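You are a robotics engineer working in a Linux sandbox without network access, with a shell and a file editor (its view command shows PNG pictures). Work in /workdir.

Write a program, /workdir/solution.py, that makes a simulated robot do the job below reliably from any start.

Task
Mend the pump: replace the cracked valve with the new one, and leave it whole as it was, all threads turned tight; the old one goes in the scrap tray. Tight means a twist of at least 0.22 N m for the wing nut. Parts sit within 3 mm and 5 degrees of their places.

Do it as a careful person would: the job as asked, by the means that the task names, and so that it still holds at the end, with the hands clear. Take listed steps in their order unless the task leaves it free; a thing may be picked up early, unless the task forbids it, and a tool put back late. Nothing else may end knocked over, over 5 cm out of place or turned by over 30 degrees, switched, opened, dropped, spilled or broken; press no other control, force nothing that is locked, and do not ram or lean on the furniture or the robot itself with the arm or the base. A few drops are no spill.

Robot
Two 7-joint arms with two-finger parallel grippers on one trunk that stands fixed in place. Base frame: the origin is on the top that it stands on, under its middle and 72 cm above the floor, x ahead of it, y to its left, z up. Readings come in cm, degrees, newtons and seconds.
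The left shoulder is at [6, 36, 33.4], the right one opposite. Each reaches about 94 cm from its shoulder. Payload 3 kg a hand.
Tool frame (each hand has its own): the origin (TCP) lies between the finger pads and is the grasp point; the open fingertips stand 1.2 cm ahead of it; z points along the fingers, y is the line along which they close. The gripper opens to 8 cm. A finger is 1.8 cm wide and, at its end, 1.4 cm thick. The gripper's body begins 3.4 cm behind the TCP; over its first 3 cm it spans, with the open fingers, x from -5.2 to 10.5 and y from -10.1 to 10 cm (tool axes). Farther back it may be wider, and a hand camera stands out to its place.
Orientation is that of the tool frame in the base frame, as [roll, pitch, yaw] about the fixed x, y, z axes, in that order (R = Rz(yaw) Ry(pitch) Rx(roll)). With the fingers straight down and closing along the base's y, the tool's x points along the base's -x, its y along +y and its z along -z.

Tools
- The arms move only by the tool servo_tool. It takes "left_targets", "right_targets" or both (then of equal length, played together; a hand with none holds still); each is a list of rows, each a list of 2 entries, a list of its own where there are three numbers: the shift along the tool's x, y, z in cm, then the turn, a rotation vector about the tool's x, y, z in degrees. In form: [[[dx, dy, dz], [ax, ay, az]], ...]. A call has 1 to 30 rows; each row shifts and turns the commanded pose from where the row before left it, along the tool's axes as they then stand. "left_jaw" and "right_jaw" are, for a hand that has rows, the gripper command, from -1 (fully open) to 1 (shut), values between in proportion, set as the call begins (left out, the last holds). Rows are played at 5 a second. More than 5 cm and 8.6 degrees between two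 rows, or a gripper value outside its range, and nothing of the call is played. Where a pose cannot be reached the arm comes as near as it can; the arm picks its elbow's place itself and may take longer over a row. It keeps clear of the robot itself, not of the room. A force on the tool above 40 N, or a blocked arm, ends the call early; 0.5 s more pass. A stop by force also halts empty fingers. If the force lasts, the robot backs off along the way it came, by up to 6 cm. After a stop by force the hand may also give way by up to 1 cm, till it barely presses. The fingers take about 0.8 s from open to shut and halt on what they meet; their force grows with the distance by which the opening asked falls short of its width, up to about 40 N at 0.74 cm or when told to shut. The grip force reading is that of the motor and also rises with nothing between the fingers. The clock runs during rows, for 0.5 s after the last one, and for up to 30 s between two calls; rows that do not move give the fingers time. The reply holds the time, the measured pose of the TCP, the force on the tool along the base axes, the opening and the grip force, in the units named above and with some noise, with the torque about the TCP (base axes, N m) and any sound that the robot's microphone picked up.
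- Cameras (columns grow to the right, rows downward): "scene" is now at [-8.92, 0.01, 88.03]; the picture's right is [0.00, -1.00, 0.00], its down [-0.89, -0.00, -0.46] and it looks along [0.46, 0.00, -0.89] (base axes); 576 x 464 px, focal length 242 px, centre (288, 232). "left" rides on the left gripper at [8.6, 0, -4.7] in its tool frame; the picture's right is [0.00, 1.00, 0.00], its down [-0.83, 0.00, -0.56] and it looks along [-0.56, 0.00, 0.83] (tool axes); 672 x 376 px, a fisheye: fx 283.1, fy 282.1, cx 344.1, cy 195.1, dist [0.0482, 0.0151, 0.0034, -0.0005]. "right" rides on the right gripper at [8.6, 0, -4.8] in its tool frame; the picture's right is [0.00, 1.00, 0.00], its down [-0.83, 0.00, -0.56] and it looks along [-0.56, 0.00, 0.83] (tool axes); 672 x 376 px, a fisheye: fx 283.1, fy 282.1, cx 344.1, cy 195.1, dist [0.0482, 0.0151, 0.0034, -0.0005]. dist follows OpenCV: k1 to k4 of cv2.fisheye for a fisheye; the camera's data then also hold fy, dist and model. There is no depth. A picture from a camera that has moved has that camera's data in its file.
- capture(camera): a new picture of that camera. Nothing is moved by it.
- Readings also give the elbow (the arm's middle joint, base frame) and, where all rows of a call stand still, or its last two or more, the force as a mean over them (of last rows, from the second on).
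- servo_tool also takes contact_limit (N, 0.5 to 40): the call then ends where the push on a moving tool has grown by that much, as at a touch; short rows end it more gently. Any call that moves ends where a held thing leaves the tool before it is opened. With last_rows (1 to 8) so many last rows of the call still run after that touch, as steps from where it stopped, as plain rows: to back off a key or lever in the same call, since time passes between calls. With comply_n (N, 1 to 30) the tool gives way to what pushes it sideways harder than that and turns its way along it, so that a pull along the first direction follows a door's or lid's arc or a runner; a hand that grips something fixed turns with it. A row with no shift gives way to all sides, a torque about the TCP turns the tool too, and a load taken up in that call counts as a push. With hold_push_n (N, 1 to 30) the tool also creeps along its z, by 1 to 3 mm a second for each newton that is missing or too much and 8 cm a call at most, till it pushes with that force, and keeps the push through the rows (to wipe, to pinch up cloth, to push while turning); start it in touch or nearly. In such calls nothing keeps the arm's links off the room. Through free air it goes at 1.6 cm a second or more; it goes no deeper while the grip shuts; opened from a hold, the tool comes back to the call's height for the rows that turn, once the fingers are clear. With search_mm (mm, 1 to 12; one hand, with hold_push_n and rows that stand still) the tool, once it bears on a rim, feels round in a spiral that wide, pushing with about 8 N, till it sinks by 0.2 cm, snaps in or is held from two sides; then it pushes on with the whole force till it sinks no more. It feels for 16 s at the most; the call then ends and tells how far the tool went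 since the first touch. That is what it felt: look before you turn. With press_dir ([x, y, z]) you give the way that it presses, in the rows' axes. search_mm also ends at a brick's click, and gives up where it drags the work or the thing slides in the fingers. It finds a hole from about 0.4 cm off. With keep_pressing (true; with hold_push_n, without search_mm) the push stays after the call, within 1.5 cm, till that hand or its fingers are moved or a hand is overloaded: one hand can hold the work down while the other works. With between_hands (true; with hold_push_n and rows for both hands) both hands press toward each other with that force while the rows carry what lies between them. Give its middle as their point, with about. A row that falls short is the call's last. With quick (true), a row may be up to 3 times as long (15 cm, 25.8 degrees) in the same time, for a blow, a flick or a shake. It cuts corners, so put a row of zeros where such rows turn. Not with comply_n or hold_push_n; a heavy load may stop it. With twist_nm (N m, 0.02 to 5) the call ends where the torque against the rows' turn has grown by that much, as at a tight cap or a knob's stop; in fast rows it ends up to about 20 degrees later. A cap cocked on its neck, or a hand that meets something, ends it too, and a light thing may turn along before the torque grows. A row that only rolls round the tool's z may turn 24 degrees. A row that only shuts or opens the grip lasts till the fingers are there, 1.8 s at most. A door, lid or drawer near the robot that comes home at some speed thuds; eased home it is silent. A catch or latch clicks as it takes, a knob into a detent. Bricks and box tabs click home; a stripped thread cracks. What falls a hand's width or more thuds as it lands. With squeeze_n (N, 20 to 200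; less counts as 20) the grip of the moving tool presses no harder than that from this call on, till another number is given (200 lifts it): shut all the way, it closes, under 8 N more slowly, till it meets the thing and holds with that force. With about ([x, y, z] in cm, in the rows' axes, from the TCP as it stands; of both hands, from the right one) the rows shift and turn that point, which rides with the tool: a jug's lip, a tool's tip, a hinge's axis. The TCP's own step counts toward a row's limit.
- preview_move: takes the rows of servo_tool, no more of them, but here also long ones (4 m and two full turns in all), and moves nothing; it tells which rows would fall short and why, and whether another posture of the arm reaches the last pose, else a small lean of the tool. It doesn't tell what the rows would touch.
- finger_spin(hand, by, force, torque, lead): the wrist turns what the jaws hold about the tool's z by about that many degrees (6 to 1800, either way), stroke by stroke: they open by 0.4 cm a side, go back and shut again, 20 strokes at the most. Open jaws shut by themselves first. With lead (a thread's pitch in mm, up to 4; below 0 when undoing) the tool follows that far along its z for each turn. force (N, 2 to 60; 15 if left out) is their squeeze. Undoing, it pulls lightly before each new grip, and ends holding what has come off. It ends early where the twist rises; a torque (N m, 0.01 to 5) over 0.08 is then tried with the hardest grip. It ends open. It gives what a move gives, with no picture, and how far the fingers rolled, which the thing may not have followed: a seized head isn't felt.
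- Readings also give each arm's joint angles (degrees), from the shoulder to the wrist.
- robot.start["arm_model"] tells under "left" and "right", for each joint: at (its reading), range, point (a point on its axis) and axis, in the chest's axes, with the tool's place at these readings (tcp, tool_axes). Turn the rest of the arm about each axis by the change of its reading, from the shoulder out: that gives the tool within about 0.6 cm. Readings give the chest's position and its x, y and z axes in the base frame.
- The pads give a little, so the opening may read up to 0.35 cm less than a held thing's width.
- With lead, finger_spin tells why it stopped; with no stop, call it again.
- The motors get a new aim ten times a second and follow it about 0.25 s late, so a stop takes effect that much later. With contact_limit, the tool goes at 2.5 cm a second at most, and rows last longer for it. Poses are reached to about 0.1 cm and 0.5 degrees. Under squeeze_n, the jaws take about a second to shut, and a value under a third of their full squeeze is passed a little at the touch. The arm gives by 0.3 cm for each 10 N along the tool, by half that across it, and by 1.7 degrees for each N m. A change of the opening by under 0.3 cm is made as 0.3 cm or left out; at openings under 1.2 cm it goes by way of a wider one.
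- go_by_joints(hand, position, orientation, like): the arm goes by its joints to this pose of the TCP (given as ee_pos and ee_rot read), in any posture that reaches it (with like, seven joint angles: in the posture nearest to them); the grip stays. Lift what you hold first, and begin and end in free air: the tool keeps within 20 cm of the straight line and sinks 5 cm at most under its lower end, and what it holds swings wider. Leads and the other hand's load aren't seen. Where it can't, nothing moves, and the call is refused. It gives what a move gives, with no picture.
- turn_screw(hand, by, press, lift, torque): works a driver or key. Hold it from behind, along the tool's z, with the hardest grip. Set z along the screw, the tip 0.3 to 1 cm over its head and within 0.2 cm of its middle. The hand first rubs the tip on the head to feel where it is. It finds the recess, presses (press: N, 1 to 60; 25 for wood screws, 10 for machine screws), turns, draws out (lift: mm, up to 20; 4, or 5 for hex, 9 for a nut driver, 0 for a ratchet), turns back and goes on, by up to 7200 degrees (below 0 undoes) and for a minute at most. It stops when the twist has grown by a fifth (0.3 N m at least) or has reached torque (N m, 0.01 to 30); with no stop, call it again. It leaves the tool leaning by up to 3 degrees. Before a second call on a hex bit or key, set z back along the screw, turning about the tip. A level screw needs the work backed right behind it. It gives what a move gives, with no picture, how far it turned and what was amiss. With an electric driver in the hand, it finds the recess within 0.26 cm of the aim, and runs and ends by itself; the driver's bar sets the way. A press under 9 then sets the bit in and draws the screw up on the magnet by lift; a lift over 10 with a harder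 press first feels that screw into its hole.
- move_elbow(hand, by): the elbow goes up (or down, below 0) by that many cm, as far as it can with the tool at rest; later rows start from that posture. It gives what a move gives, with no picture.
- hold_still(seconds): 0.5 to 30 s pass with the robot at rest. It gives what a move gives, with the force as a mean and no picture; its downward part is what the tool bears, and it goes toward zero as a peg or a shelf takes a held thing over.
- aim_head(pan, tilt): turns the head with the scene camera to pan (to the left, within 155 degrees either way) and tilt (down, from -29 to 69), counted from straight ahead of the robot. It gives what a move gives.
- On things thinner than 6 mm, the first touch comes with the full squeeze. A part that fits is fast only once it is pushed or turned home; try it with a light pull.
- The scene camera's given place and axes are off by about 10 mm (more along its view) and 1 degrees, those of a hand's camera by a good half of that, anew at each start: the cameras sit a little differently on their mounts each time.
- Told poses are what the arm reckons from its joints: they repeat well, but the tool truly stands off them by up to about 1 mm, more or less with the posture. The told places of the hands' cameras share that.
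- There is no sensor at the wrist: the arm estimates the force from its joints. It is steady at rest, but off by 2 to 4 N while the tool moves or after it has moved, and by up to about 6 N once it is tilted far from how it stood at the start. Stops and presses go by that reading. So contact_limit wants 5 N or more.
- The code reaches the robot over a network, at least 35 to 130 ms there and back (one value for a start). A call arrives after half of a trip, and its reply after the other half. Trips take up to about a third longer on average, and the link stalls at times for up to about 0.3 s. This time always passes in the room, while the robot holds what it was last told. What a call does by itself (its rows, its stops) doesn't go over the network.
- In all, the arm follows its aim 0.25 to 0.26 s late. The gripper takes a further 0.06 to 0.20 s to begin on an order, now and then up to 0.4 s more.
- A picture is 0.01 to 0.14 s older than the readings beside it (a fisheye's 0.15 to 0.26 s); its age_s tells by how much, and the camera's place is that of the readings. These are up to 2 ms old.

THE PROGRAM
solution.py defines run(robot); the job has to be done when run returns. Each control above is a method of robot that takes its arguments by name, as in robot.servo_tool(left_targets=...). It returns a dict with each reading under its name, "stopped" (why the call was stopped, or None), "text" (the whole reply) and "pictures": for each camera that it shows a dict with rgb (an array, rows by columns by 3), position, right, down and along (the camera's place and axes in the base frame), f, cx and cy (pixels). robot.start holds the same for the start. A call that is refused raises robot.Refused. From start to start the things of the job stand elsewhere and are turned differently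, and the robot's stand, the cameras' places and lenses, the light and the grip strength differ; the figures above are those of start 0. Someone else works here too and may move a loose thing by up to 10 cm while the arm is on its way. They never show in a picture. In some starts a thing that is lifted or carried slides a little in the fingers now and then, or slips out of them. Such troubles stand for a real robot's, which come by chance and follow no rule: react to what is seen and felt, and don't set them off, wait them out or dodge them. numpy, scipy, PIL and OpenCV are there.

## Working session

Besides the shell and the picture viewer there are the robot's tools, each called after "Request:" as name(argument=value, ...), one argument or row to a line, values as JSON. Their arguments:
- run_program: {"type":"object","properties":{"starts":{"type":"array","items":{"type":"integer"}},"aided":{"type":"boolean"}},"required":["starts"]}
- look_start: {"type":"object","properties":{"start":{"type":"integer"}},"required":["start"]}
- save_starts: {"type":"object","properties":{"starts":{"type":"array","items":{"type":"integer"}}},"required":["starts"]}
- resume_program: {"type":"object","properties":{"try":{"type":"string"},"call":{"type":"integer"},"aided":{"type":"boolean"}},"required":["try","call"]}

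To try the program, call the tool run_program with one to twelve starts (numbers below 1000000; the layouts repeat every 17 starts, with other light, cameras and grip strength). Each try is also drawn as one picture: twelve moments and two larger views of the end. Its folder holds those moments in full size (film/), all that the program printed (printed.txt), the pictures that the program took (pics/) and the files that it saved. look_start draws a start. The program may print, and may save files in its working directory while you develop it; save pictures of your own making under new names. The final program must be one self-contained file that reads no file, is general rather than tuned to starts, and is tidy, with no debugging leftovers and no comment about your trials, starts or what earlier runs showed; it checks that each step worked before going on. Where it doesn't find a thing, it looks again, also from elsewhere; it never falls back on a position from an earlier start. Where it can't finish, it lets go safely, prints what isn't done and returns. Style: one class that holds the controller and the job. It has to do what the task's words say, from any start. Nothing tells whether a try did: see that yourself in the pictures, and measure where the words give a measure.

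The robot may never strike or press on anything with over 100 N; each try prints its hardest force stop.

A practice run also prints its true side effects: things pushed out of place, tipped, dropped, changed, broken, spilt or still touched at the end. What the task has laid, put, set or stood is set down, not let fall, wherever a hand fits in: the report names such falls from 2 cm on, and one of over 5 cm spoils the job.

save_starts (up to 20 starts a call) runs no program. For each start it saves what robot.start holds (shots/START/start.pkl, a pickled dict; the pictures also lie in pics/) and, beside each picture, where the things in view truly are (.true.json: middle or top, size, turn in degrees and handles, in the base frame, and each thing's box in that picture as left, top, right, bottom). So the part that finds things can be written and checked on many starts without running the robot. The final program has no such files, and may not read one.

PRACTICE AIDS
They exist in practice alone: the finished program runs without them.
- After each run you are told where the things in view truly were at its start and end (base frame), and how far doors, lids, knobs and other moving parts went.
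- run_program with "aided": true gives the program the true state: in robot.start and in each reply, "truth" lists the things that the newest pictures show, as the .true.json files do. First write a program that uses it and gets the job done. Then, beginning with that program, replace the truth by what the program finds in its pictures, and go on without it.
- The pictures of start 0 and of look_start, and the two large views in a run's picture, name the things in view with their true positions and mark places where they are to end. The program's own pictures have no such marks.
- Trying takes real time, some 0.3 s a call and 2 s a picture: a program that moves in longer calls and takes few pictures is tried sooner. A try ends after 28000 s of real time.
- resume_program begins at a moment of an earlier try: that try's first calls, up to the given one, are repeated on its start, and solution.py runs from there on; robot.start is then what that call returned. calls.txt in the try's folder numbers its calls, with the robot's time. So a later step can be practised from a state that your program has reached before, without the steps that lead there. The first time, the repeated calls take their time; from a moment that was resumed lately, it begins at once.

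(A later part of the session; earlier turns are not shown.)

```bash
cd /workdir; cat src/a_shapes.py src/b_vision.py
```

```text
"""Mends the rain barrel pump with the right arm.

The pump is taken apart (plunger, wing nuts, barrel), the cracked valve goes into the scrap tray,
the new one into the seat, and the pump is put together again in the leaflet's order.

Things are found by their colour and then located by fitting the edges of simple solid models to the
pictures. Moves are checked against a model of both arms and of what stands on the table before they
are played. Lengths are in cm, angles in degrees, and poses are 4x4 matrices in the base frame.
"""
from collections import namedtuple

import cv2
import numpy as np
from scipy.optimize import least_squares
from scipy.spatial import ConvexHull, cKDTree
from scipy.spatial.transform import Rotation

# ------------------------------------------------------------------------------------------ poses


def pose(x=0.0, y=0.0, z=0.0, rx=0.0, ry=0.0, rz=0.0):
    """A pose from a shift and a rotation vector."""
    out = np.eye(4)
    out[:3, :3] = Rotation.from_rotvec([rx, ry, rz], degrees=True).as_matrix()
    out[:3, 3] = x, y, z
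    return out


def twist(frame):
    """The shift and the rotation vector of a pose, as six numbers."""
    return np.r_[frame[:3, 3], Rotation.from_matrix(frame[:3, :3]).as_rotvec(degrees=True)]


def inv(frame):
    return np.linalg.inv(frame)


def apply(frame, points):
    """Points given in a frame (or in each of several frames), in the frame's parent."""
    turned = np.asarray(points, float) @ np.swapaxes(frame[..., :3, :3], -1, -2)
    return turned + (frame[:3, 3] if frame.ndim == 2 else frame[..., None, :3, 3])


def unit(vectors):
    return vectors / (np.linalg.norm(vectors, axis=-1, keepdims=True) + 1e-12)


def bearing(vector):
    return np.degrees(np.arctan2(vector[1], vector[0]))


def wrap(angle, period=360.0):
    return (angle + period / 2) % period - period / 2


def tilt_of(frame):
    return np.degrees(np.arccos(np.clip(frame[2, 2], -1, 1)))


def hand_at(point, yaw, pitch=0.0, roll=0.0):
    """Fingers down at a point, the camera looking toward yaw; pitch leans about the closing axis."""
    return pose(*point[:3], rz=yaw) @ pose(ry=180) @ pose(rx=roll, ry=pitch)


def up(frame, height):
    return pose(z=height) @ frame


def nudged(frame, change):
    """The frame shifted, and turned about its own origin, along the base axes."""
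    return pose(*(frame[:3, 3] + change[:3]), *change[3:]) @ pose(*-frame[:3, 3]) @ frame


def apart(first, second):
    """The distance and the angle between two poses."""
    change = twist(inv(first) @ second)
    return np.linalg.norm(change[:3]), np.linalg.norm(change[3:])


def lattice(spans, step):
    """Points a step apart that reach so far to both sides along x, y and z."""
    axes = [step * np.arange(-round(span / step), round(span / step) + 1) for span in spans]
    return np.stack(np.meshgrid(*axes, indexing='ij'), -1).reshape(-1, 3)


# ----------------------------------------------------------------------------------------- models
# The pump's frame lies on the table under the barrel: x runs through the tie rods, y along the spout.
# A loose part has its origin in the middle of its underside.

ROD_X, ROD_TOP = 6.4, 20.33

Piece = namedtuple('Piece', 'corners edges sides planes colour')


def piece(corners, colour=''):
    """A convex piece: its edges, the two faces at each edge, and all its faces."""
    hull = ConvexHull(corners)
    faces = hull.equations
    found = np.array([(triangle[k - 1], triangle[k - 2], i, other)
                      for i, triangle in enumerate(hull.simplices)
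                      for k, other in enumerate(hull.neighbors[i])
                      if other > i and faces[i, :3] @ faces[other, :3] < 0.9999])
    return Piece(corners[hull.vertices], corners[found[:, :2]], faces[found[:, 2:]],
                 np.unique(faces.round(5), axis=0), colour)


def drum(radius, bottom, top, x=0.0, y=0.0, sides=32):
    angles = np.arange(sides) * 2 * np.pi / sides
    radius *= 1 + np.pi ** 2 / (3 * sides ** 2)
    return np.array([(x + radius * np.cos(a), y + radius * np.sin(a), z) for z in (bottom, top) for a in angles])


def block(xs, ys, zs):
    return np.array([(x, y, z) for x in xs for y in ys for z in zs], float)


def hole(radius, z, x=0.0):
    """The rim of a hole, drawn on the face at height z."""
    return piece(drum(radius, z - 0.03, z + 0.002, x))


def placed(model, frame):
    return [piece(apply(frame, part.corners), part.colour) for part in model]


WING = ((0.75, 0.3), (1.47, 0.8), (1.89, 1.98), (1.63, 2.35), (1.13, 2.35), (0.75, 1.1))
MODELS = {
    'foot': [piece(block((-9.46, 9.46), (-5.46, 5.46), (0, 1.74)), 'wood'),
             piece(drum(4.58, 1.74, 2.3), 'green'),
             piece(np.vstack([block((-x, x), (-y, y), (4.27, 4.96))
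                              for x, y in ((1.2, 3.03), (7.36, 1.29), (7.74, 0.8))]), 'green'),
             piece(drum(3.45, 4.96, 5.84), 'green'), hole(2.61, 5.84),
             *(piece(drum(0.4, 5.4, ROD_TOP, x, sides=16)) for x in (-ROD_X, ROD_X))],
    'barrel': [piece(drum(2.5, 0, 11.0), 'brass'),
               piece(drum(3.08, 11.0, 14.5), 'green'), hole(2.48, 14.5),
               piece(block((-7.85, 7.85), (-1.36, 1.36), (12.58, 13.5)), 'green'),
               *(hole(0.51, 13.5, x) for x in (-ROD_X, ROD_X)),
               piece(drum(0.81, 2.5, 8.4, y=12.2, sides=16)[:, [0, 2, 1]], 'green'),
               piece(drum(0.78, 9.4, 12.2, y=8.4, sides=16), 'green')],
    'plunger': [piece(drum(2.12, 0, 1.5), 'orange'), piece(drum(0.3, 1.5, 14.5, sides=12)),
                piece(drum(3.0, 10.0, 10.37), 'green'),
                piece(np.r_[drum(0.9, -3.3, 3.3, x=15.15, sides=20),
                            drum(0.6, -3.6, 3.6, x=15.15, sides=20)][:, ::-1], 'wood')],
    'nut': [piece(drum(0.85, 0, 1.1, sides=24), 'brass'), hole(0.4, 1.1),
            *(piece(np.array([(side * x, y, z) for x, z in WING for y in (-0.19, 0.19)]), 'brass')
              for side in (-1, 1))],
    'old valve': [piece(drum(2.5, 0, 0.4), 'rubber'), piece(drum(1.29, 0.4, 1.91), 'rust')],
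    'new valve': [piece(drum(2.5, 0, 0.4), 'orange'), piece(drum(1.29, 0.4, 1.91))],
    'tray': [piece(np.vstack([drum(0.9, 0, 2.15, x, y, 16) for x in (-5.05, 5.05) for y in (-4.0, 4.0)]), 'steel')],
    'leaflet': [piece(np.r_[block((-21, 21), (9.4, 9.6), (0,)), block((-21, 21), (-5.6, -5.4), (26.5,))], 'paper'),
                piece(block((-21, 21), (-9.6, 9.4), (0, 0.1)))],
    'finger': [piece(block((-0.95, 0.95), (0, 1.5), (-0.7, 1.25))),
               piece(np.r_[block((-1, 1), (0.8, 1.8), (-0.6,)), block((-1.1, 1.1), (1.4, 3.0), (-3.4,))])],
}

# ----------------------------------------------------------------------------------------- vision

View = namedtuple('View', 'lens camera image colours robot hidden')
Outline = namedtuple('Outline', 'points outward colours')

# log(R/G), log(G/B) and log(G), each less that of the table top: means and spreads
COLOURS = {
    'table': ((-0.02, -0.05, -0.25), (0.07, 0.13, 0.5)),
    'green': ((-0.45, 0.1, -1.2), (0.2, 0.25, 0.6)),
    'wood': ((0.19, 0.22, -0.6), (0.07, 0.12, 0.5)),
    'brass': ((0.15, 0.75, -0.8), (0.13, 0.3, 0.7)),
    'orange': ((0.38, 0.35, -0.7), (0.11, 0.2, 0.5)),
    'rust': ((0.5, 0.1, -1.4), (0.15, 0.17, 0.5)),
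    'rubber': ((0.05, -0.1, -1.8), (0.15, 0.2, 0.45)),
}


def tints(image):
    logs = np.log(image + 6)
    return np.stack([logs[..., 0] - logs[..., 1], logs[..., 1] - logs[..., 2], logs[..., 1]], -1)


def colour_chances(image, table, rim):
    """For each colour, a picture of how likely each pixel is to have it.
    Steel and paper only show by being darker, and bluer, than what is around them."""
    seen = tints(cv2.GaussianBlur(image, (0, 0), 0.6)) - table
    fits = np.array([np.exp(-0.5 * (((seen - mean) / spread) ** 2).sum(-1)) for mean, spread in COLOURS.values()])
    rims = cv2.morphologyEx(seen[..., 2], cv2.MORPH_BLACKHAT, np.ones((rim, rim), np.uint8))
    return dict(zip(COLOURS, fits / (fits.sum(0) + 0.02)), steel=(5 * rims).clip(max=1.5), paper=(-6 * seen[..., :2].sum(-1)).clip(-0.5, 1.5))


def project(lens, points):
    """Pixels of points in the camera's frame, and whether they are in the picture."""
    across = np.hypot(points[..., 0], points[..., 1]) + 1e-9
    angle = np.arctan2(across, points[..., 2])
    if 'dist' in lens:
        scale = angle * np.polyval([*lens['dist'][::-1], 1], angle.clip(max=1.5) ** 2) / across
    else:
        scale = np.tan(angle.clip(max=1.4)) / across
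    pixels = points[..., :2] * scale[..., None] * (lens['f'], lens.get('fy', lens['f'])) + (lens['cx'], lens['cy'])
    size = np.array(lens['rgb'].shape[1::-1])
    return pixels, (angle < 1.03) & ((pixels > 3) & (pixels < size - 4)).all(-1)


def shadow_mask(lens, camera, clouds):
    """The pixels behind convex things, each given by its corners."""
    mask = np.zeros(lens['rgb'].shape[:2], np.uint8)
    for cloud in clouds:
        points = apply(inv(camera), cloud)
        if (points[:, 2] > 0).mean() > 0.5:
            cv2.fillConvexPoly(mask, cv2.convexHull(project(lens, points)[0].round().astype(np.int32)), 1)
    return cv2.dilate(mask, np.ones((3, 3), np.uint8)) > 0


def in_sight(view, points):
    """Row and column of points in the base frame, and whether nothing known hides them."""
    pixels, seen = project(view.lens, apply(inv(view.camera), points))
    cells = tuple(np.moveaxis((pixels * seen[..., None]).round().astype(int), -1, 0)[::-1])
    return cells, seen & ~view.hidden[cells]


def depths(model, eye, points):
    """Where the rays from the eye enter each piece: 1 is at the point, infinity a miss."""
    out = []
    for part in model:
        normals, offsets = part.planes[:, :3], part.planes[:, 3] + 0.02
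        rate = (points - eye) @ normals.T
        cross = -(normals @ eye + offsets) / (rate + 1e-12)
        enter, leave = np.where(rate < 0, cross, 0).max(1), np.where(rate < 0, np.inf, cross).min(1)
        out.append(np.where(enter < leave, enter, np.inf))
    return np.array(out)


def outline(model, frame, view, spacing):
    """Points on the model's visible edges, so many pixels apart, each with a one pixel step off its piece."""
    eye = (inv(frame) @ view.camera)[:, 3]
    edges, owners = [], []
    for index, part in enumerate(model):
        facing = part.sides @ eye > 0
        crease = (part.sides[:, 0, :3] * part.sides[:, 1, :3]).sum(1) < 0.7
        edges.append(part.edges[(facing.sum(1) == 1) | (facing.all(1) & crease)])
        owners += [index] * len(edges[-1])
    edges, eye = np.concatenate(edges), eye[:3]
    rays = unit(edges - eye)
    run = np.r_[0, np.cumsum(np.linalg.norm(rays[:, 1] - rays[:, 0], axis=1)) * view.lens['f'] / spacing]
    at = np.interp(np.arange(0.5, run[-1]), run, np.arange(len(run)))
    first, last = np.moveaxis(edges[at.astype(int)], 1, 0)
    owners = np.array(owners)[at.astype(int)]
    points = first + (last - first) * (at % 1)[:, None]
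    outward = unit(np.cross(points - eye, last - first))
    middles = np.array([part.corners.mean(0) for part in model])[owners]
    outward *= (np.sign(((points - middles) * outward).sum(1)) * np.linalg.norm(points - eye, axis=1))[:, None]
    seen = depths(model, eye, points).min(0) > 1
    colours = np.array([part.colour for part in model])[owners]
    return Outline(points[seen], outward[seen] / view.lens['f'], colours[seen])


def colour_probes(model, frame, view, gap):
    """Pairs of points, gap pixels within and without the model's coloured patches, and each patch's colour."""
    line = outline(model, frame, view, 1.5 * gap)
    pairs = line.points + np.array([-gap, gap])[:, None, None] * line.outward
    eye = (inv(frame) @ view.camera)[:3, 3]
    names = np.array([part.colour for part in model] + [''])
    within, without = (names[np.r_[depths(model, eye, side), np.full((1, len(side)), 9)].argmin(0)] for side in pairs)
    useful = (within == line.colours) & (without != line.colours) & (line.colours != '')
    return apply(frame, pairs[:, useful]), line.colours[useful]


def search(model, guesses, shifts, step, view):
    """Tries each guessed pose at all shifts; the one whose coloured patches fit best, and its score up to 1."""
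    distance = np.linalg.norm(guesses[0][:3, 3] - view.camera[:3, 3])
    gap = max(1.3, step * view.lens['f'] / distance)
    names = sorted({part.colour for part in model} - {''})
    chances = np.array([cv2.GaussianBlur(view.colours[name], (0, 0), gap / 2.5) for name in names])

    def scores(pairs, colours, moves):
        cells, seen = in_sight(view, pairs + moves[:, None, None])
        found, seen = chances[(np.searchsorted(names, colours), *cells)], seen.all(1)
        return ((found[:, 0] - found[:, 1]).clip(-1, 1) * seen).sum(1) / np.maximum(seen.sum(1), 0.6 * len(colours) + 2)

    best = []
    for guess in guesses:
        pairs, colours = colour_probes(model, guess, view, gap)
        few = slice(0, None, len(colours) // 24 + 1)
        likely = shifts[np.argsort(-scores(pairs[:, few], colours[few], shifts))[:100]]
        score = scores(pairs, colours, likely)
        best.append((pose(*likely[score.argmax()]) @ guess, score.max()))
    return max(best, key=lambda found: found[1])


def nearest_edges(image, pixels, normals, reach):
    """How far along its normal each pixel is from an edge in the picture, and that edge's contrast."""
    steps = np.arange(-reach - 1.5, reach + 1.6, 0.5)
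    profile = 0
    for aside in (-1.2, 0, 1.2):
        start = pixels + aside * normals[:, ::-1] * (1, -1)
        grid = (start[:, None] + steps[:, None] * normals[:, None]).astype(np.float32)
        profile = profile + cv2.remap(image, grid, None, cv2.INTER_CUBIC, borderMode=cv2.BORDER_REPLICATE) / 3
    slope = np.linalg.norm(profile[:, 4:] - profile[:, :-4], axis=2)
    contrast = (slope / (np.linalg.norm(profile[:, 4:] + profile[:, :-4], axis=2) / 2 + 30))[:, 1:-1]
    before, here, after, steps = slope[:, :-2], slope[:, 1:-1], slope[:, 2:], steps[3:-3]
    contrast = contrast * ((here >= before) & (here > after))
    best = np.arange(len(here)), (contrast.clip(max=0.3) * np.exp(-0.5 * (steps / (0.6 * reach)) ** 2)).argmax(1)
    bend = np.minimum(before[best] - 2 * here[best] + after[best], -1e-6)
    return steps[best[1]] + 0.25 * ((before[best] - after[best]) / bend).clip(-1, 1), contrast[best]


def fit(model, frame, views, slack, camera_slack=(1e-6,) * 6, reaches=(5, 4, 3, 3, 2, 2)):
    """Fits the model's edges to the pictures. The slacks say how far the pose, and the camera on its mount,
    may be off. Gives the pose, the camera's change and the share of edges that were found."""
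    prior = np.diag(1 / np.r_[slack, camera_slack] ** 2)
    change = np.zeros(12)
    for reach in reaches:
        normal, pull, found = prior.copy(), -prior @ change, [False]
        now = nudged(frame, change[:6])
        for view in views:
            line = outline(model, now, view, 3.0)
            seen = in_sight(view, apply(now, line.points))[1]
            if not seen.any():
                continue
            to_camera = inv(view.camera @ pose(*change[6:]))
            points, outward = apply(now, line.points[seen]), line.outward[seen] @ now[:3, :3].T
            local = apply(to_camera, points)
            pixels = project(view.lens, local)[0]
            along = unit(np.cross(local, outward @ to_camera[:3, :3].T))
            normals = unit(project(view.lens, local + 0.01 * along)[0] - pixels)[:, ::-1] * (1, -1)
            offsets, contrast = nearest_edges(view.image, pixels, normals, reach)
            rate = np.stack([((project(view.lens, local + 1e-4 * axis)[0] - pixels) * normals).sum(1) / 1e-4
                             for axis in np.eye(3)], 1)
            in_base = rate @ to_camera[:3, :3]
            slopes = np.c_[in_base, np.radians(np.cross(points - now[:3, 3], in_base)),
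                           -rate, -np.radians(np.cross(local, rate))]
            scale = max(0.6, reach / 3)
            weights = ((contrast - 0.03) / 0.15).clip(0, 1) / (1 + (offsets / scale) ** 2) ** 2 / (3 * scale ** 2)
            normal += slopes.T @ (slopes * weights[:, None])
            pull += slopes.T @ (weights * offsets)
            found += list((np.abs(offsets) < 1.2) & (contrast > 0.05))
        change += np.linalg.solve(normal, pull)
    return nudged(frame, change[:6]), change[6:], np.mean(found)


def locate(model, guesses, spans, step, turn, view, slack):
    """Searches round the guesses, narrows the shift and the turn (a rotation vector) down, and fits the edges.
    Gives the pose, the score of its colours and the share of its edges that were found."""
    frame, score = search(model, guesses, lattice(spans, step), step, view)
    turn = np.r_[0, 0, 0, turn]
    for _ in range(3):
        step, turn = step / 2, turn / 2
        guesses = [nudged(frame, count * turn) for count in ((-2, -1, 0, 1, 2) if turn.any() else (0,))]
        frame, score = search(model, guesses, lattice(np.minimum(spans, 2 * step), step), step, view)
    frame, _, share = fit(model, frame, [view], slack)
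    return frame, score, share
```

```bash
cd /workdir; cat src/c_arm.py
```

```text
# -------------------------------------------------------------------------------------------- arm

SHOULDER = np.array([6.0, -36.0, 0.0])
LINKS = ((0, 33.4, 0), (0, 0, -90), (0, 31.6, 90), (8.25, 0, 90), (-8.25, 38.4, -90), (0, 0, 90), (8.8, 0, 90))
JOINT_SIGN, JOINT_ZERO = np.array([1, 1, 1, -1, 1, -1, 1]), np.array([0, 0, 0, 0, 0, 180, 45])
FLANGE = pose(z=20.7, rz=135)
MIRROR = np.diag([1.0, -1.0, 1.0, 1.0])
# The arm's hull as rows of balls: link (8 is the hand), first centre, last centre, radius, number
HULL = (
    (0, (0, 0, 3), (0, 0, 12), 6.6, 3), (0, (-9, -3, 3), (-9, 3, 3), 6.4, 2), (0, (-5, -3, 3), (-5, 3, 3), 6.4, 2),
    (1, (0, 0, -19), (0, 0, -13), 5.6, 2), (1, (0, -1.8, -9.7), (0, -7.4, 0), 5.6, 4),
    (1, (0, -3, 0), (0, -1, -5), 5.6, 2), (2, (0, 0, 7.4), (0, -13, 0), 5.6, 5), (2, (0, 0, 3), (0, -5, 1), 5.6, 2),
    (2, (0, -16, 0), (0, -19, 0), 5.6, 2), (3, (0, 0, -10), (8.25, 5.6, 0), 5.6, 5),
    (3, (8.25, 2, 0), (4, 1, -5), 5.6, 2), (4, (0, 0, 5.6), (-8.25, 10, 0), 5.6, 5), (4, (0, 0, 2), (-4, 5, 1), 5.6, 2),
    (5, (0, 0, -26), (0, 0, -22), 5.6, 2), (5, (0, 3, -18), (0, 3, -18), 5.4, 1),
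    (5, (0, 6.5, -14), (0, 9, -5), 3.8, 4), (5, (0, 5.5, 0), (0, 8, 0), 5.2, 2), (6, (0, 0, 0), (8.8, 0, 0), 5.1, 4),
    (6, (8.8, 3.9, 0), (8.8, 3.9, 0), 4.8, 1), (7, (0, 0, 4), (0, 0, 7.5), 4.6, 2),
    (7, (3.3, 3.3, 8.3), (5.5, 5.5, 8.5), 2.5, 2), (8, (0, -7.7, -5.9), (0, 7.7, -5.9), 2.7, 9),
    (8, (0, -7.5, -8.2), (0, 7.5, -8.2), 3.1, 7), (8, (-3.9, 0, -5.2), (-3.9, 0, -7), 2.4, 2),
    (8, (9.2, 0, -5.8), (9.2, 0, -5.8), 2.3, 1), (8, (3.5, 0, -8.7), (7, 0, -6.9), 1.0, 4))
BALL_LINK = np.concatenate([[link] * count for link, *_, count in HULL])
BALL_CENTRE = np.concatenate([np.linspace(first, last, count) for _, first, last, _, count in HULL])
BALL_RADIUS = np.concatenate([[radius] * count for *_, radius, count in HULL])
BALL_CORNERS = unit(np.array([v for v in block(*[(-1, 0, 1)] * 3) if v.any()]))
MAST = [drum(5, 0, 6.5), drum(4, 6, 9), block((-9.5, 7.6), (-2.6, 2.6), (8.3, 11.3)),
        apply(pose(-1, 0, 11, ry=-11.5), drum(1.8, 0, 66, sides=12))]


def link_frames(joints):
    """The frames of the right arm's foot, seven links and tool, for any array of joint readings."""
    angles = np.radians(np.asarray(joints, float) * JOINT_SIGN + JOINT_ZERO)
    frames = [np.broadcast_to(pose(*SHOULDER), (*angles.shape[:-1], 4, 4))]
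    for (across, along, bend), angle in zip(LINKS, np.moveaxis(angles, -1, 0)):
        turn = np.zeros_like(frames[0]) + np.eye(4)
        turn[..., 0, 0] = turn[..., 1, 1] = np.cos(angle)
        turn[..., 0, 1], turn[..., 1, 0], turn[..., 2, 3] = -np.sin(angle), np.sin(angle), along
        frames.append(frames[-1] @ pose(x=across, rx=bend) @ turn)
    return np.stack([*frames, frames[-1] @ FLANGE], -3)


def ball_centres(frames):
    return apply(frames[..., BALL_LINK, :, :], BALL_CENTRE[:, None])[..., 0, :]


def follow(joints, targets, limits, rounds):
    """The joints with which each arm reaches its target by the least motion, and whether it does."""
    for _ in range(rounds):
        frames = link_frames(joints)
        tool, axes = frames[:, 8], frames[:, 1:8, :3, 2] * JOINT_SIGN[:, None]
        slopes = np.concatenate([np.cross(axes, tool[:, None, :3, 3] - frames[:, 1:8, :3, 3]) / 20, axes], 2)
        turn = Rotation.from_matrix(targets[:, :3, :3] @ np.swapaxes(tool[:, :3, :3], 1, 2))
        error = np.c_[(targets - tool)[:, :3, 3] / 20, turn.as_rotvec()]
        step = (slopes @ np.linalg.solve(np.swapaxes(slopes, 1, 2) @ slopes + 1e-3 * np.eye(6), error[..., None]))[..., 0]
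        step *= 0.4 / np.abs(step).max(1, keepdims=True).clip(0.4)
        joints = (joints + np.degrees(step)).clip(limits[:, 0] + 3, limits[:, 1] - 3)
    return joints, np.linalg.norm(error, axis=1) < 0.01


def heading(frame):
    """The yaw that hand_at would have been given for this pose of the hand."""
    return bearing(frame[:3, 1]) - 90


def rough_posture(frame, swing):
    """Joints near those that reach this pose with the elbow swung out by so much."""
    toward = bearing(apply(frame, (0, 0, -20)) - SHOULDER)
    return [toward - swing, 15, swing, 135, 0, 30, (toward - heading(frame) + 225) % 360 - 225]


def straight(start, end, step=4.0, turn=8.0):
    """The poses of a straight move, one for each row."""
    spin = twist(inv(start) @ end)[3:]
    count = max(np.linalg.norm((end - start)[:3, 3]) / step, np.linalg.norm(spin) / turn, 1)
    return [pose(*part * (end - start)[:3, 3]) @ start @ pose(0, 0, 0, *part * spin)
            for part in np.linspace(0, 1, int(np.ceil(count)) + 1)[1:]]


def swing_over(start, end, turn, height, bulge):
    """The poses of a move round the shoulder: up to a height, across and out by a bulge, and down.
    The hand's yaw changes by turn on the way across."""
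    def numbers(frame, yaw):
        x, y, z = frame[:3, 3] - SHOULDER
        return np.r_[np.hypot(x, y), np.arctan2(y, x), z, yaw, twist(inv(hand_at((0, 0, 0), yaw)) @ frame)[3:]]

    first, last = numbers(start, heading(start)), numbers(end, heading(start) + turn)
    first[2], last[2] = max(first[2], height), max(last[2], height)
    length = np.linalg.norm((last - first)[:3] * (1, max(first[0], last[0]) + bulge, 1)) + 2 * bulge
    path = [start]
    for part in np.linspace(0, 1, int(max(length / 4, (abs(turn) + np.linalg.norm((last - first)[4:])) / 8)) + 2):
        radius, angle, z, yaw, *lean = first + part * (last - first)
        radius += bulge * np.sin(np.pi * part)
        point = SHOULDER + (radius * np.cos(angle), radius * np.sin(angle), z)
        path += straight(path[-1], hand_at(point, yaw) @ pose(0, 0, 0, *lean), 4.9, 8.5)
    return path[1:] + straight(path[-1], end)


def skin(corners, spacing):
    """Points all over the surface of a convex thing."""
    points = []
    for triangle in corners[ConvexHull(corners).simplices]:
        count = int(np.linalg.norm(triangle - triangle[[1, 2, 0]], axis=1).max() / spacing) + 1
        shares = np.array([(i, j, count - i - j) for i in range(count + 1) for j in range(count + 1 - i)])
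        points.append(shares @ triangle / count)
    points = np.concatenate(points)
    return points[np.unique((points / (0.6 * spacing)).round(), axis=0, return_index=True)[1]]


MAST_SURFACE = cKDTree(np.concatenate([skin(corners, 1.0) for corners in MAST]))
```

```bash
cd /workdir; sed -n 1,330p src/d_job.py
```

```text
# -------------------------------------------------------------------------------------------- job

# seat: its pose in the pump; entry, clear: how far above that it first touches, and is free to travel;
# height, yaws, pitches: where and how the hand takes it; opening, width: of the jaws before and on it;
# aside: where the arm would like to put it meanwhile
Part = namedtuple('Part', 'seat entry clear height yaws pitches opening width aside')
VALVE = Part(pose(z=5.0), 0.85, 17.0, 2.35, range(0, 360, 6), (0,), 3.8, 2.5, (36, -10))
NUT = Part(None, 0.75, 4.0, 1.5, (0, 15, 165, 180, 195, 345), (0, -10, -20), 3.2, 1.6, (34, 0))
PARTS = {
    'plunger': Part(pose(z=9.9), 10.0, 12.5, 15.25, (0, 180), (0, -12, 12), 4.5, 1.75, (38, -42)),
    'near nut': NUT._replace(seat=pose(-ROD_X, 0, 19.6)),
    'far nut': NUT._replace(seat=pose(ROD_X, 0, 19.6)),
    'barrel': Part(pose(z=5.4), 2.35, 17.0, 12.9, (42, 138, 222, 318), (0,), 8.0, 6.1, (40, -20)),
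    'old valve': VALVE,
    'new valve': VALVE,
}
NUTS = ('near nut', 'far nut')
TALL = ('plunger', 'barrel', 'foot', 'leaflet')
MODELS.update({name: MODELS['nut'] for name in NUTS})
TIGHT_Z = 18.9
ON_TABLE, IN_HAND = (1, 1, 0.01, 0.1, 0.1, 5), (0.5, 0.5, 0.5, 3, 3, 3)
LEAST_SCORE, LEAST_SHARE = 0.2, 0.45
TRIES = 5


class PumpMender:
    """Moves the robot, keeps track of where things are, and does the job step by step."""

    def __init__(self, robot):
        self.robot = robot
        self.state = robot.start
        self.limits = np.array(robot.start['arm_model']['right']['range'])
        self.mounts = {'scene': np.eye(4), 'right': np.eye(4)}  # how each camera sits off its told place
        self.table_tints = {}
        self.skins = {name: np.concatenate([skin(part.corners, 0.7) for part in model])
                      for name, model in MODELS.items()}
        self.skins['tray'] = self.skins['tray'][(np.abs(self.skins['tray'][:, :2]) > (5.5, 4.5)).any(1)]
        self.places = {}  # the pose of each thing that is not in the hand
        self.fitted = ['foot', 'old valve', 'barrel', *NUTS, 'plunger']
        self.pump_grips = {}  # the grip with which each part came out of the pump
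        self.held = None
        self.grip = None  # the tool's pose in the frame of what it holds
        self.bare = None  # spots on the table with nothing near them

    # ------------------------------------------------------------------------------------- moving

    @property
    def tool(self):
        frame = pose(*self.state['right_ee_pos'])
        frame[:3, :3] = Rotation.from_euler('xyz', self.state['right_ee_rot'], degrees=True).as_matrix()
        return frame

    @property
    def joints(self):
        return np.array(self.state['right_joint angles'], float)

    @property
    def width(self):
        return self.state['right_grip_width']

    def call(self, control, **arguments):
        self.state = getattr(self.robot, control)(**arguments)
        return self.state['stopped']

    def rows(self, poses):
        return [twist(inv(before) @ after).reshape(2, 3).tolist() for before, after in zip([self.tool, *poses], poses)]

    def play(self, poses, **options):
        """Takes the tool through the poses; gives the reason if it was stopped."""
        rows, stopped = self.rows(poses), None
        while rows and not stopped:
            stopped = self.call('servo_tool', right_targets=rows[:30], **options)
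            rows = rows[30:]
        if self.held and self.width < PARTS[self.held].width - 1.0:
            lost, self.held = self.held, None
            self.places[lost] = pose(*self.tool[:2, 3])
            raise RuntimeError(f'the {lost} slipped out of the fingers')
        return stopped

    def move(self, target, step=4.0, **options):
        """A straight move that has to arrive."""
        self.travel(straight(self.tool, target, step), **options)

    def travel(self, poses, **options):
        stopped = self.play(poses, **options)
        distance, angle = apart(self.tool, poses[-1])
        if stopped or distance > 1.0 or angle > 4.0:
            raise RuntimeError(f'the hand did not get where it should ({stopped or "out of reach"})')

    def settle(self, target):
        """Comes to a pose in free air as exactly as the arm can."""
        for _ in range(4):
            distance, angle = apart(self.tool, target)
            if distance < 0.04 and angle < 0.2:
                return
            self.move(target, 2.0)

    def set_jaws(self, opening):
        if abs(opening - self.width) > 0.2:
            self.play([self.tool], right_jaw=1 - opening / 4)

    def go_by_joints(self, hand, frame, joints):
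        angles = Rotation.from_matrix(frame[:3, :3]).as_euler('xyz', degrees=True)
        if self.call('go_by_joints', hand=hand, position=frame[:3, 3].tolist(), orientation=angles.tolist(),
                     like=[float(angle) for angle in joints]):
            raise RuntimeError(f'the {hand} arm was stopped')

    def park_left_arm(self):
        """Raises the left arm and turns its slim side to the pump."""
        toward = bearing(self.places['foot'][:3, 3] + (0, ROD_X, 0) - MIRROR[:3, :3] @ SHOULDER)
        joints = (-toward - 10, -35, 0, 55, 0, 60, 0)
        self.go_by_joints('left', MIRROR @ link_frames(joints)[8] @ MIRROR, joints)

    # ----------------------------------------------------------------------------------- planning

    def surface(self, without=()):
        return cKDTree(np.concatenate([apply(frame, self.skins[name]) for name, frame in self.places.items()
                                       if name not in without] + [np.full((1, 3), 1e3)]))

    def room(self, joints, opening, touching):
        """The room that each posture has to spare; the fingers and their load may touch the things so named."""
        def to_points(tree, centres, radii):
            return (tree.query(centres, distance_upper_bound=11)[0] - radii).min(-1)

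        def to_balls(mine, centres, radii):
            own = balls[:, mine]
            squares = ((own ** 2).sum(-1)[..., None] + (centres ** 2).sum(-1)[..., None, :]
                       - 2 * own @ np.swapaxes(centres, -1, -2))
            return (np.sqrt(squares.clip(0)) - BALL_RADIUS[mine, None] - radii).min((1, 2))

        frames = link_frames(joints)
        balls = ball_centres(frames)
        outer, inner = BALL_LINK >= 3, BALL_LINK <= 2
        tips = np.array([(0, side * (opening / 2 + y), z) for side in (-1, 1) for y, z in ((0.7, 0.3), (1.3, -1.7))])
        load = apply(inv(self.grip), self.skins[self.held][::12]) if self.held else tips
        left = ball_centres(MIRROR @ link_frames(self.state['left_joint angles']))
        return np.min([to_points(self.surface(), balls[:, outer], BALL_RADIUS[outer] + 0.4),
                       to_points(self.surface(touching), apply(frames[:, 8], tips), 1.1),
                       to_points(self.surface(touching), apply(frames[:, 8], load), 0.8),
                       to_points(MAST_SURFACE, balls[:, outer], BALL_RADIUS[outer] - 0.3),
                       (balls[:, outer, 2] - BALL_RADIUS[outer]).min(1),
                       to_balls(outer, left, BALL_RADIUS + 1.8),
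                       to_balls(BALL_LINK >= 5, balls[:, inner], BALL_RADIUS[inner] + 1.8)], 0).clip(max=4)

    def rehearse(self, joints, routes, opening, touching=(), first_rounds=4):
        """The room at each pose of each route (below 0 where out of reach), and the postures on the way."""
        postures, reached = [], []
        for index in range(max(map(len, routes))):
            targets = np.array([route[min(index, len(route) - 1)] for route in routes])
            joints, there = follow(joints, targets, self.limits, 4 if index else first_rounds)
            postures.append(joints)
            reached.append(there)
        postures, reached = np.stack(postures, 1), np.stack(reached, 1)
        rooms = np.full(reached.shape, -9.0)
        whole = reached.all(1)
        if whole.any():
            rooms[whole] = self.room(postures[whole].reshape(-1, 7), opening, touching).reshape(whole.sum(), -1)
        return rooms, postures

    def in_reach(self, poses):
        """Asks the robot whether it can play these poses."""
        some = poses[::-(len(poses) // 30 + 1)][::-1]
        return 'fall short' not in self.robot.preview_move(right_targets=self.rows(some))['text']

    def way_to(self, target):
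        """The roomiest short way to a pose, or None."""
        turn = wrap(heading(target) - heading(self.tool))
        ends = self.tool[2, 3], target[2, 3]
        ways = [swing_over(self.tool, target, turn, height, bulge)
                for turn in (turn, turn - np.copysign(360, turn)) if abs(turn) < 330
                for height in (min(ends), *np.arange(max(ends), 52, 7)) for bulge in (0, 12)]
        rooms = self.rehearse(np.tile(self.joints, (len(ways), 1)), ways, self.width)[0]
        costs = [((4 - room[:len(way)]) ** 2).sum() + len(way) for room, way in zip(rooms, ways)]
        least = min(0.0, self.room(self.joints[None], self.width, ())[0])
        clear = [ways[index] for index in np.argsort(costs) if rooms[index].min() >= least]
        return next((way for way in clear[:4] if self.in_reach(way)), None)

    def reach(self, routes, costs, opening, touching=()):
        """Takes the hand to the first pose of the best route that is clear all along, and gives its index."""
        joints = np.array([rough_posture(route[0], 0) for route in routes])
        rooms, postures = self.rehearse(joints, routes, opening, touching, 25)
        rooms = rooms.min(1)
        for index in np.argsort(np.array(costs) - rooms.clip(max=2.5) + 100 * (rooms < 0))[:12]:
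            way = rooms[index] >= 0 and self.way_to(routes[index][0])
            if not way:
                continue
            self.travel(way, **({} if self.held else {'right_jaw': 1 - opening / 4}))
            if np.abs(self.joints - postures[index, 0]).max() > 8:
                self.call('move_elbow', hand='right', by=20)
            if (self.rehearse(self.joints[None], [routes[index]], opening, touching)[0].min() >= 0
                    and self.in_reach(routes[index])):
                return index
        raise RuntimeError('the arm has no clear way there')

    @staticmethod
    def descent(goal, height):
        return [up(goal, rest) for rest in np.linspace(height, 0, int(height / 4) + 2)]

    def rise(self, height):
        """Straight up out of a tight place."""
        self.move(up(self.tool, height), 2.0)

    # ------------------------------------------------------------------------------------- seeing

    def look(self, camera='right'):
        """A new picture, with what of the robot may be in it."""
        if camera == 'right':
            self.call('hold_still', seconds=0.5)
        self.call('capture', camera=camera)
        lens = self.state['pictures'][camera]
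        told = pose(*lens['position'])
        told[:3, :3] = Rotation.from_matrix(np.transpose([lens['right'], lens['down'], lens['along']])).as_matrix()
        last = 5 if camera == 'right' else 8
        robot = [*MAST, *(apply(self.tool @ pose(rz=side) @ pose(y=self.width / 2), part.corners)
                          for side in (0, 180) for part in MODELS['finger'])]
        for frames in (link_frames(self.joints), MIRROR @ link_frames(self.state['left_joint angles'])):
            robot += [centre + radius * BALL_CORNERS
                      for centre, radius, link in zip(ball_centres(frames), BALL_RADIUS, BALL_LINK) if 0 < link <= last]
        image = cv2.GaussianBlur(lens['rgb'].astype(np.float32), (0, 0), 0.6)
        view = self.screened(View(lens, told @ self.mounts[camera], image, None, robot, None))
        if camera not in self.table_tints:
            cells, seen = in_sight(view, lattice((20, 28, 0), 1) + (22, -10, 0))
            self.table_tints[camera] = np.median(tints(image[cells][seen]), 0)
        return view._replace(colours=colour_chances(image, self.table_tints[camera], 25 if camera == 'right' else 7))

    def screened(self, view, without=(), before=None):
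        """The view with the robot and the known things marked as hiding what is behind them:
        all but those named, and only what is nearer than the pose before, if that is given."""
        things = dict(self.places, **({self.held: self.tool @ inv(self.grip)} if self.held else {}))
        clouds = view.robot + [apply(frame, part.corners) for name, frame in things.items() if name not in without
                               for part in MODELS[name]]
        eye = view.camera[:3, 3]
        limit = np.inf if before is None else np.linalg.norm(before[:3, 3] - eye)
        near = [cloud for cloud in clouds if np.linalg.norm(cloud.mean(0) - eye) < limit]
        return view._replace(hidden=shadow_mask(view.lens, view.camera, near))

    def pump_model(self):
        return [part for name in self.fitted if name in TALL
                for part in placed(MODELS[name], PARTS[name].seat if name in PARTS else np.eye(4))]

    def place_pump(self, frame):
        """Notes where the pump is, and with it the parts that are in it."""
        change = frame @ inv(self.places['foot']) if 'foot' in self.places else None
        for name in self.fitted:
            seat = PARTS[name].seat if name in PARTS else np.eye(4)
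            self.places[name] = frame @ seat if change is None else change @ self.places[name]

    def sight_pump(self, view):
        """Corrects the pump's place for the posture that the arm has now."""
        foot = self.places['foot']
        frame, _, share = fit(self.pump_model(), foot, [self.screened(view, self.fitted, foot)],
                              (0.05, 0.05, 0.001, 0.01, 0.01, 0.1), reaches=(4, 3, 2, 2))
        if share > LEAST_SHARE:
            self.place_pump(frame)

    def sight_load(self, view):
        """Measures how the held part sits in the fingers."""
        guess, axis = self.tool @ inv(self.grip), self.tool[:3, 1]
        view = self.screened(view, [self.held, *self.places], guess)
        guesses = [self.tool @ pose(ry=angle) @ inv(self.grip) for angle in (-12, -6, 0, 6, 12)]
        for spans, step in (((0.3,) * 3, 0.15), ((1.5,) * 3, 0.3)):
            frame, score, share = locate(MODELS[self.held], guesses, spans, step, 6 * axis, view, IN_HAND)
            if score > LEAST_SCORE and share > LEAST_SHARE:
                self.grip = inv(frame) @ self.tool
                return
        raise RuntimeError(f'cannot see how the {self.held} sits in the fingers')

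    def sight_fitted(self, name, view):
        """The pose of a part in the pump, or None if it is not at its seat."""
        seat = self.places['foot'] @ PARTS[name].seat
        yaws, turn = (range(0, 180, 10), 10) if name in NUTS else ((0,), 0)
        frame, score, share = locate(MODELS[name], [seat @ pose(rz=yaw) for yaw in yaws], (0, 0, 0.9), 0.15, (0, 0, turn),
                                     self.screened(view, [name, *self.fitted], seat), (0.03, 0.03, 0.3, 0.3, 0.3, 3))
        return frame if score > LEAST_SCORE and share > LEAST_SHARE else None

    def sight(self, name, view, centre, span):
        """The pose of a thing on the table within a span of a point, or None."""
        yaws = {'barrel': range(0, 360, 12), 'leaflet': range(30, 151, 8)}.get(name, range(0, 180, 12))
        yaws, turn = ((0,), 0) if 'valve' in name else (yaws, 12)
        step = {'leaflet': 1.5, 'near nut': 0.3, 'far nut': 0.3}.get(name, 0.5)
        known = self.places.get(name, np.eye(4))
        guesses = [pose(*centre[:2], rz=yaw) for yaw in yaws]
        view = self.screened(view, [name], guesses[0] if span < 5 else None)
        frame, score, share = locate(MODELS[name], guesses, (span, span, 0), step, (0, 0, turn), view, ON_TABLE)
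        if score < LEAST_SCORE or share < LEAST_SHARE:
            return None
        half_turns = round((bearing(known[:3, 0]) - bearing(frame[:3, 0])) / 180) if name not in ('barrel', 'leaflet') else 0
        return frame @ pose(rz=bearing(known[:3, 0]) if 'valve' in name else 180 * half_turns)

    def outlooks(self):
        """Views of the whole table: from the head, then from the hand at one place after another."""
        yield self.look('scene')
        for x, y, yaw in ((30, -12, 170), (28, 2, 120), (30, -12, 0), (30, -25, 260), (32, 10, 50)):
            self.reach([[hand_at((x, y, z), yaw + turn)] for z in (32, 38) for turn in (0, -20, 20)], range(6), self.width)
            yield self.look()
            yield self.look('scene')

    def find(self, name):
        """Looks for a thing all over the table, and notes where it is."""
        for view in self.outlooks():
            frame = self.sight(name, view, (35, 35) if name == 'leaflet' else (25, -8), 40)
            if frame is not None:
                self.places[name] = frame
                return
        raise RuntimeError(f'cannot find the {name}')

    # ---------------------------------------------------------------------------------- surveying

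    def find_pump(self):
        """Finds the pump roughly with the head's camera; gives that view."""
        pan, tilt = self.state['head pan, tilt']
        for aim in (None, (0, 65), (30, 60), (-30, 60)):
            if aim:
                self.call('aim_head', pan=aim[0], tilt=aim[1])
            view = self.look('scene')
            view = view._replace(hidden=shadow_mask(view.lens, view.camera, view.robot[len(MAST):]))
            frame, score, _ = locate(self.pump_model(), [pose(20, 0, rz=yaw) for yaw in range(0, 360, 10)],
                                     (26, 36, 0), 1.0, (0, 0, 10), view, ON_TABLE)
            if score > 0.3:
                self.place_pump(frame)
                return view
        raise RuntimeError('cannot find the pump')

    def calibrate(self):
        """Looks at the pump from several sides, and so learns its exact place and how the hand's camera sits."""
        model, views, sights = self.pump_model(), [], []
        for yaw in (70, 160, 115, 90, 180):
            above = self.places['foot'][:3, 3]
            self.reach([[hand_at(above + (0, 0, 34), yaw + turn) @ pose(x=back)]
```

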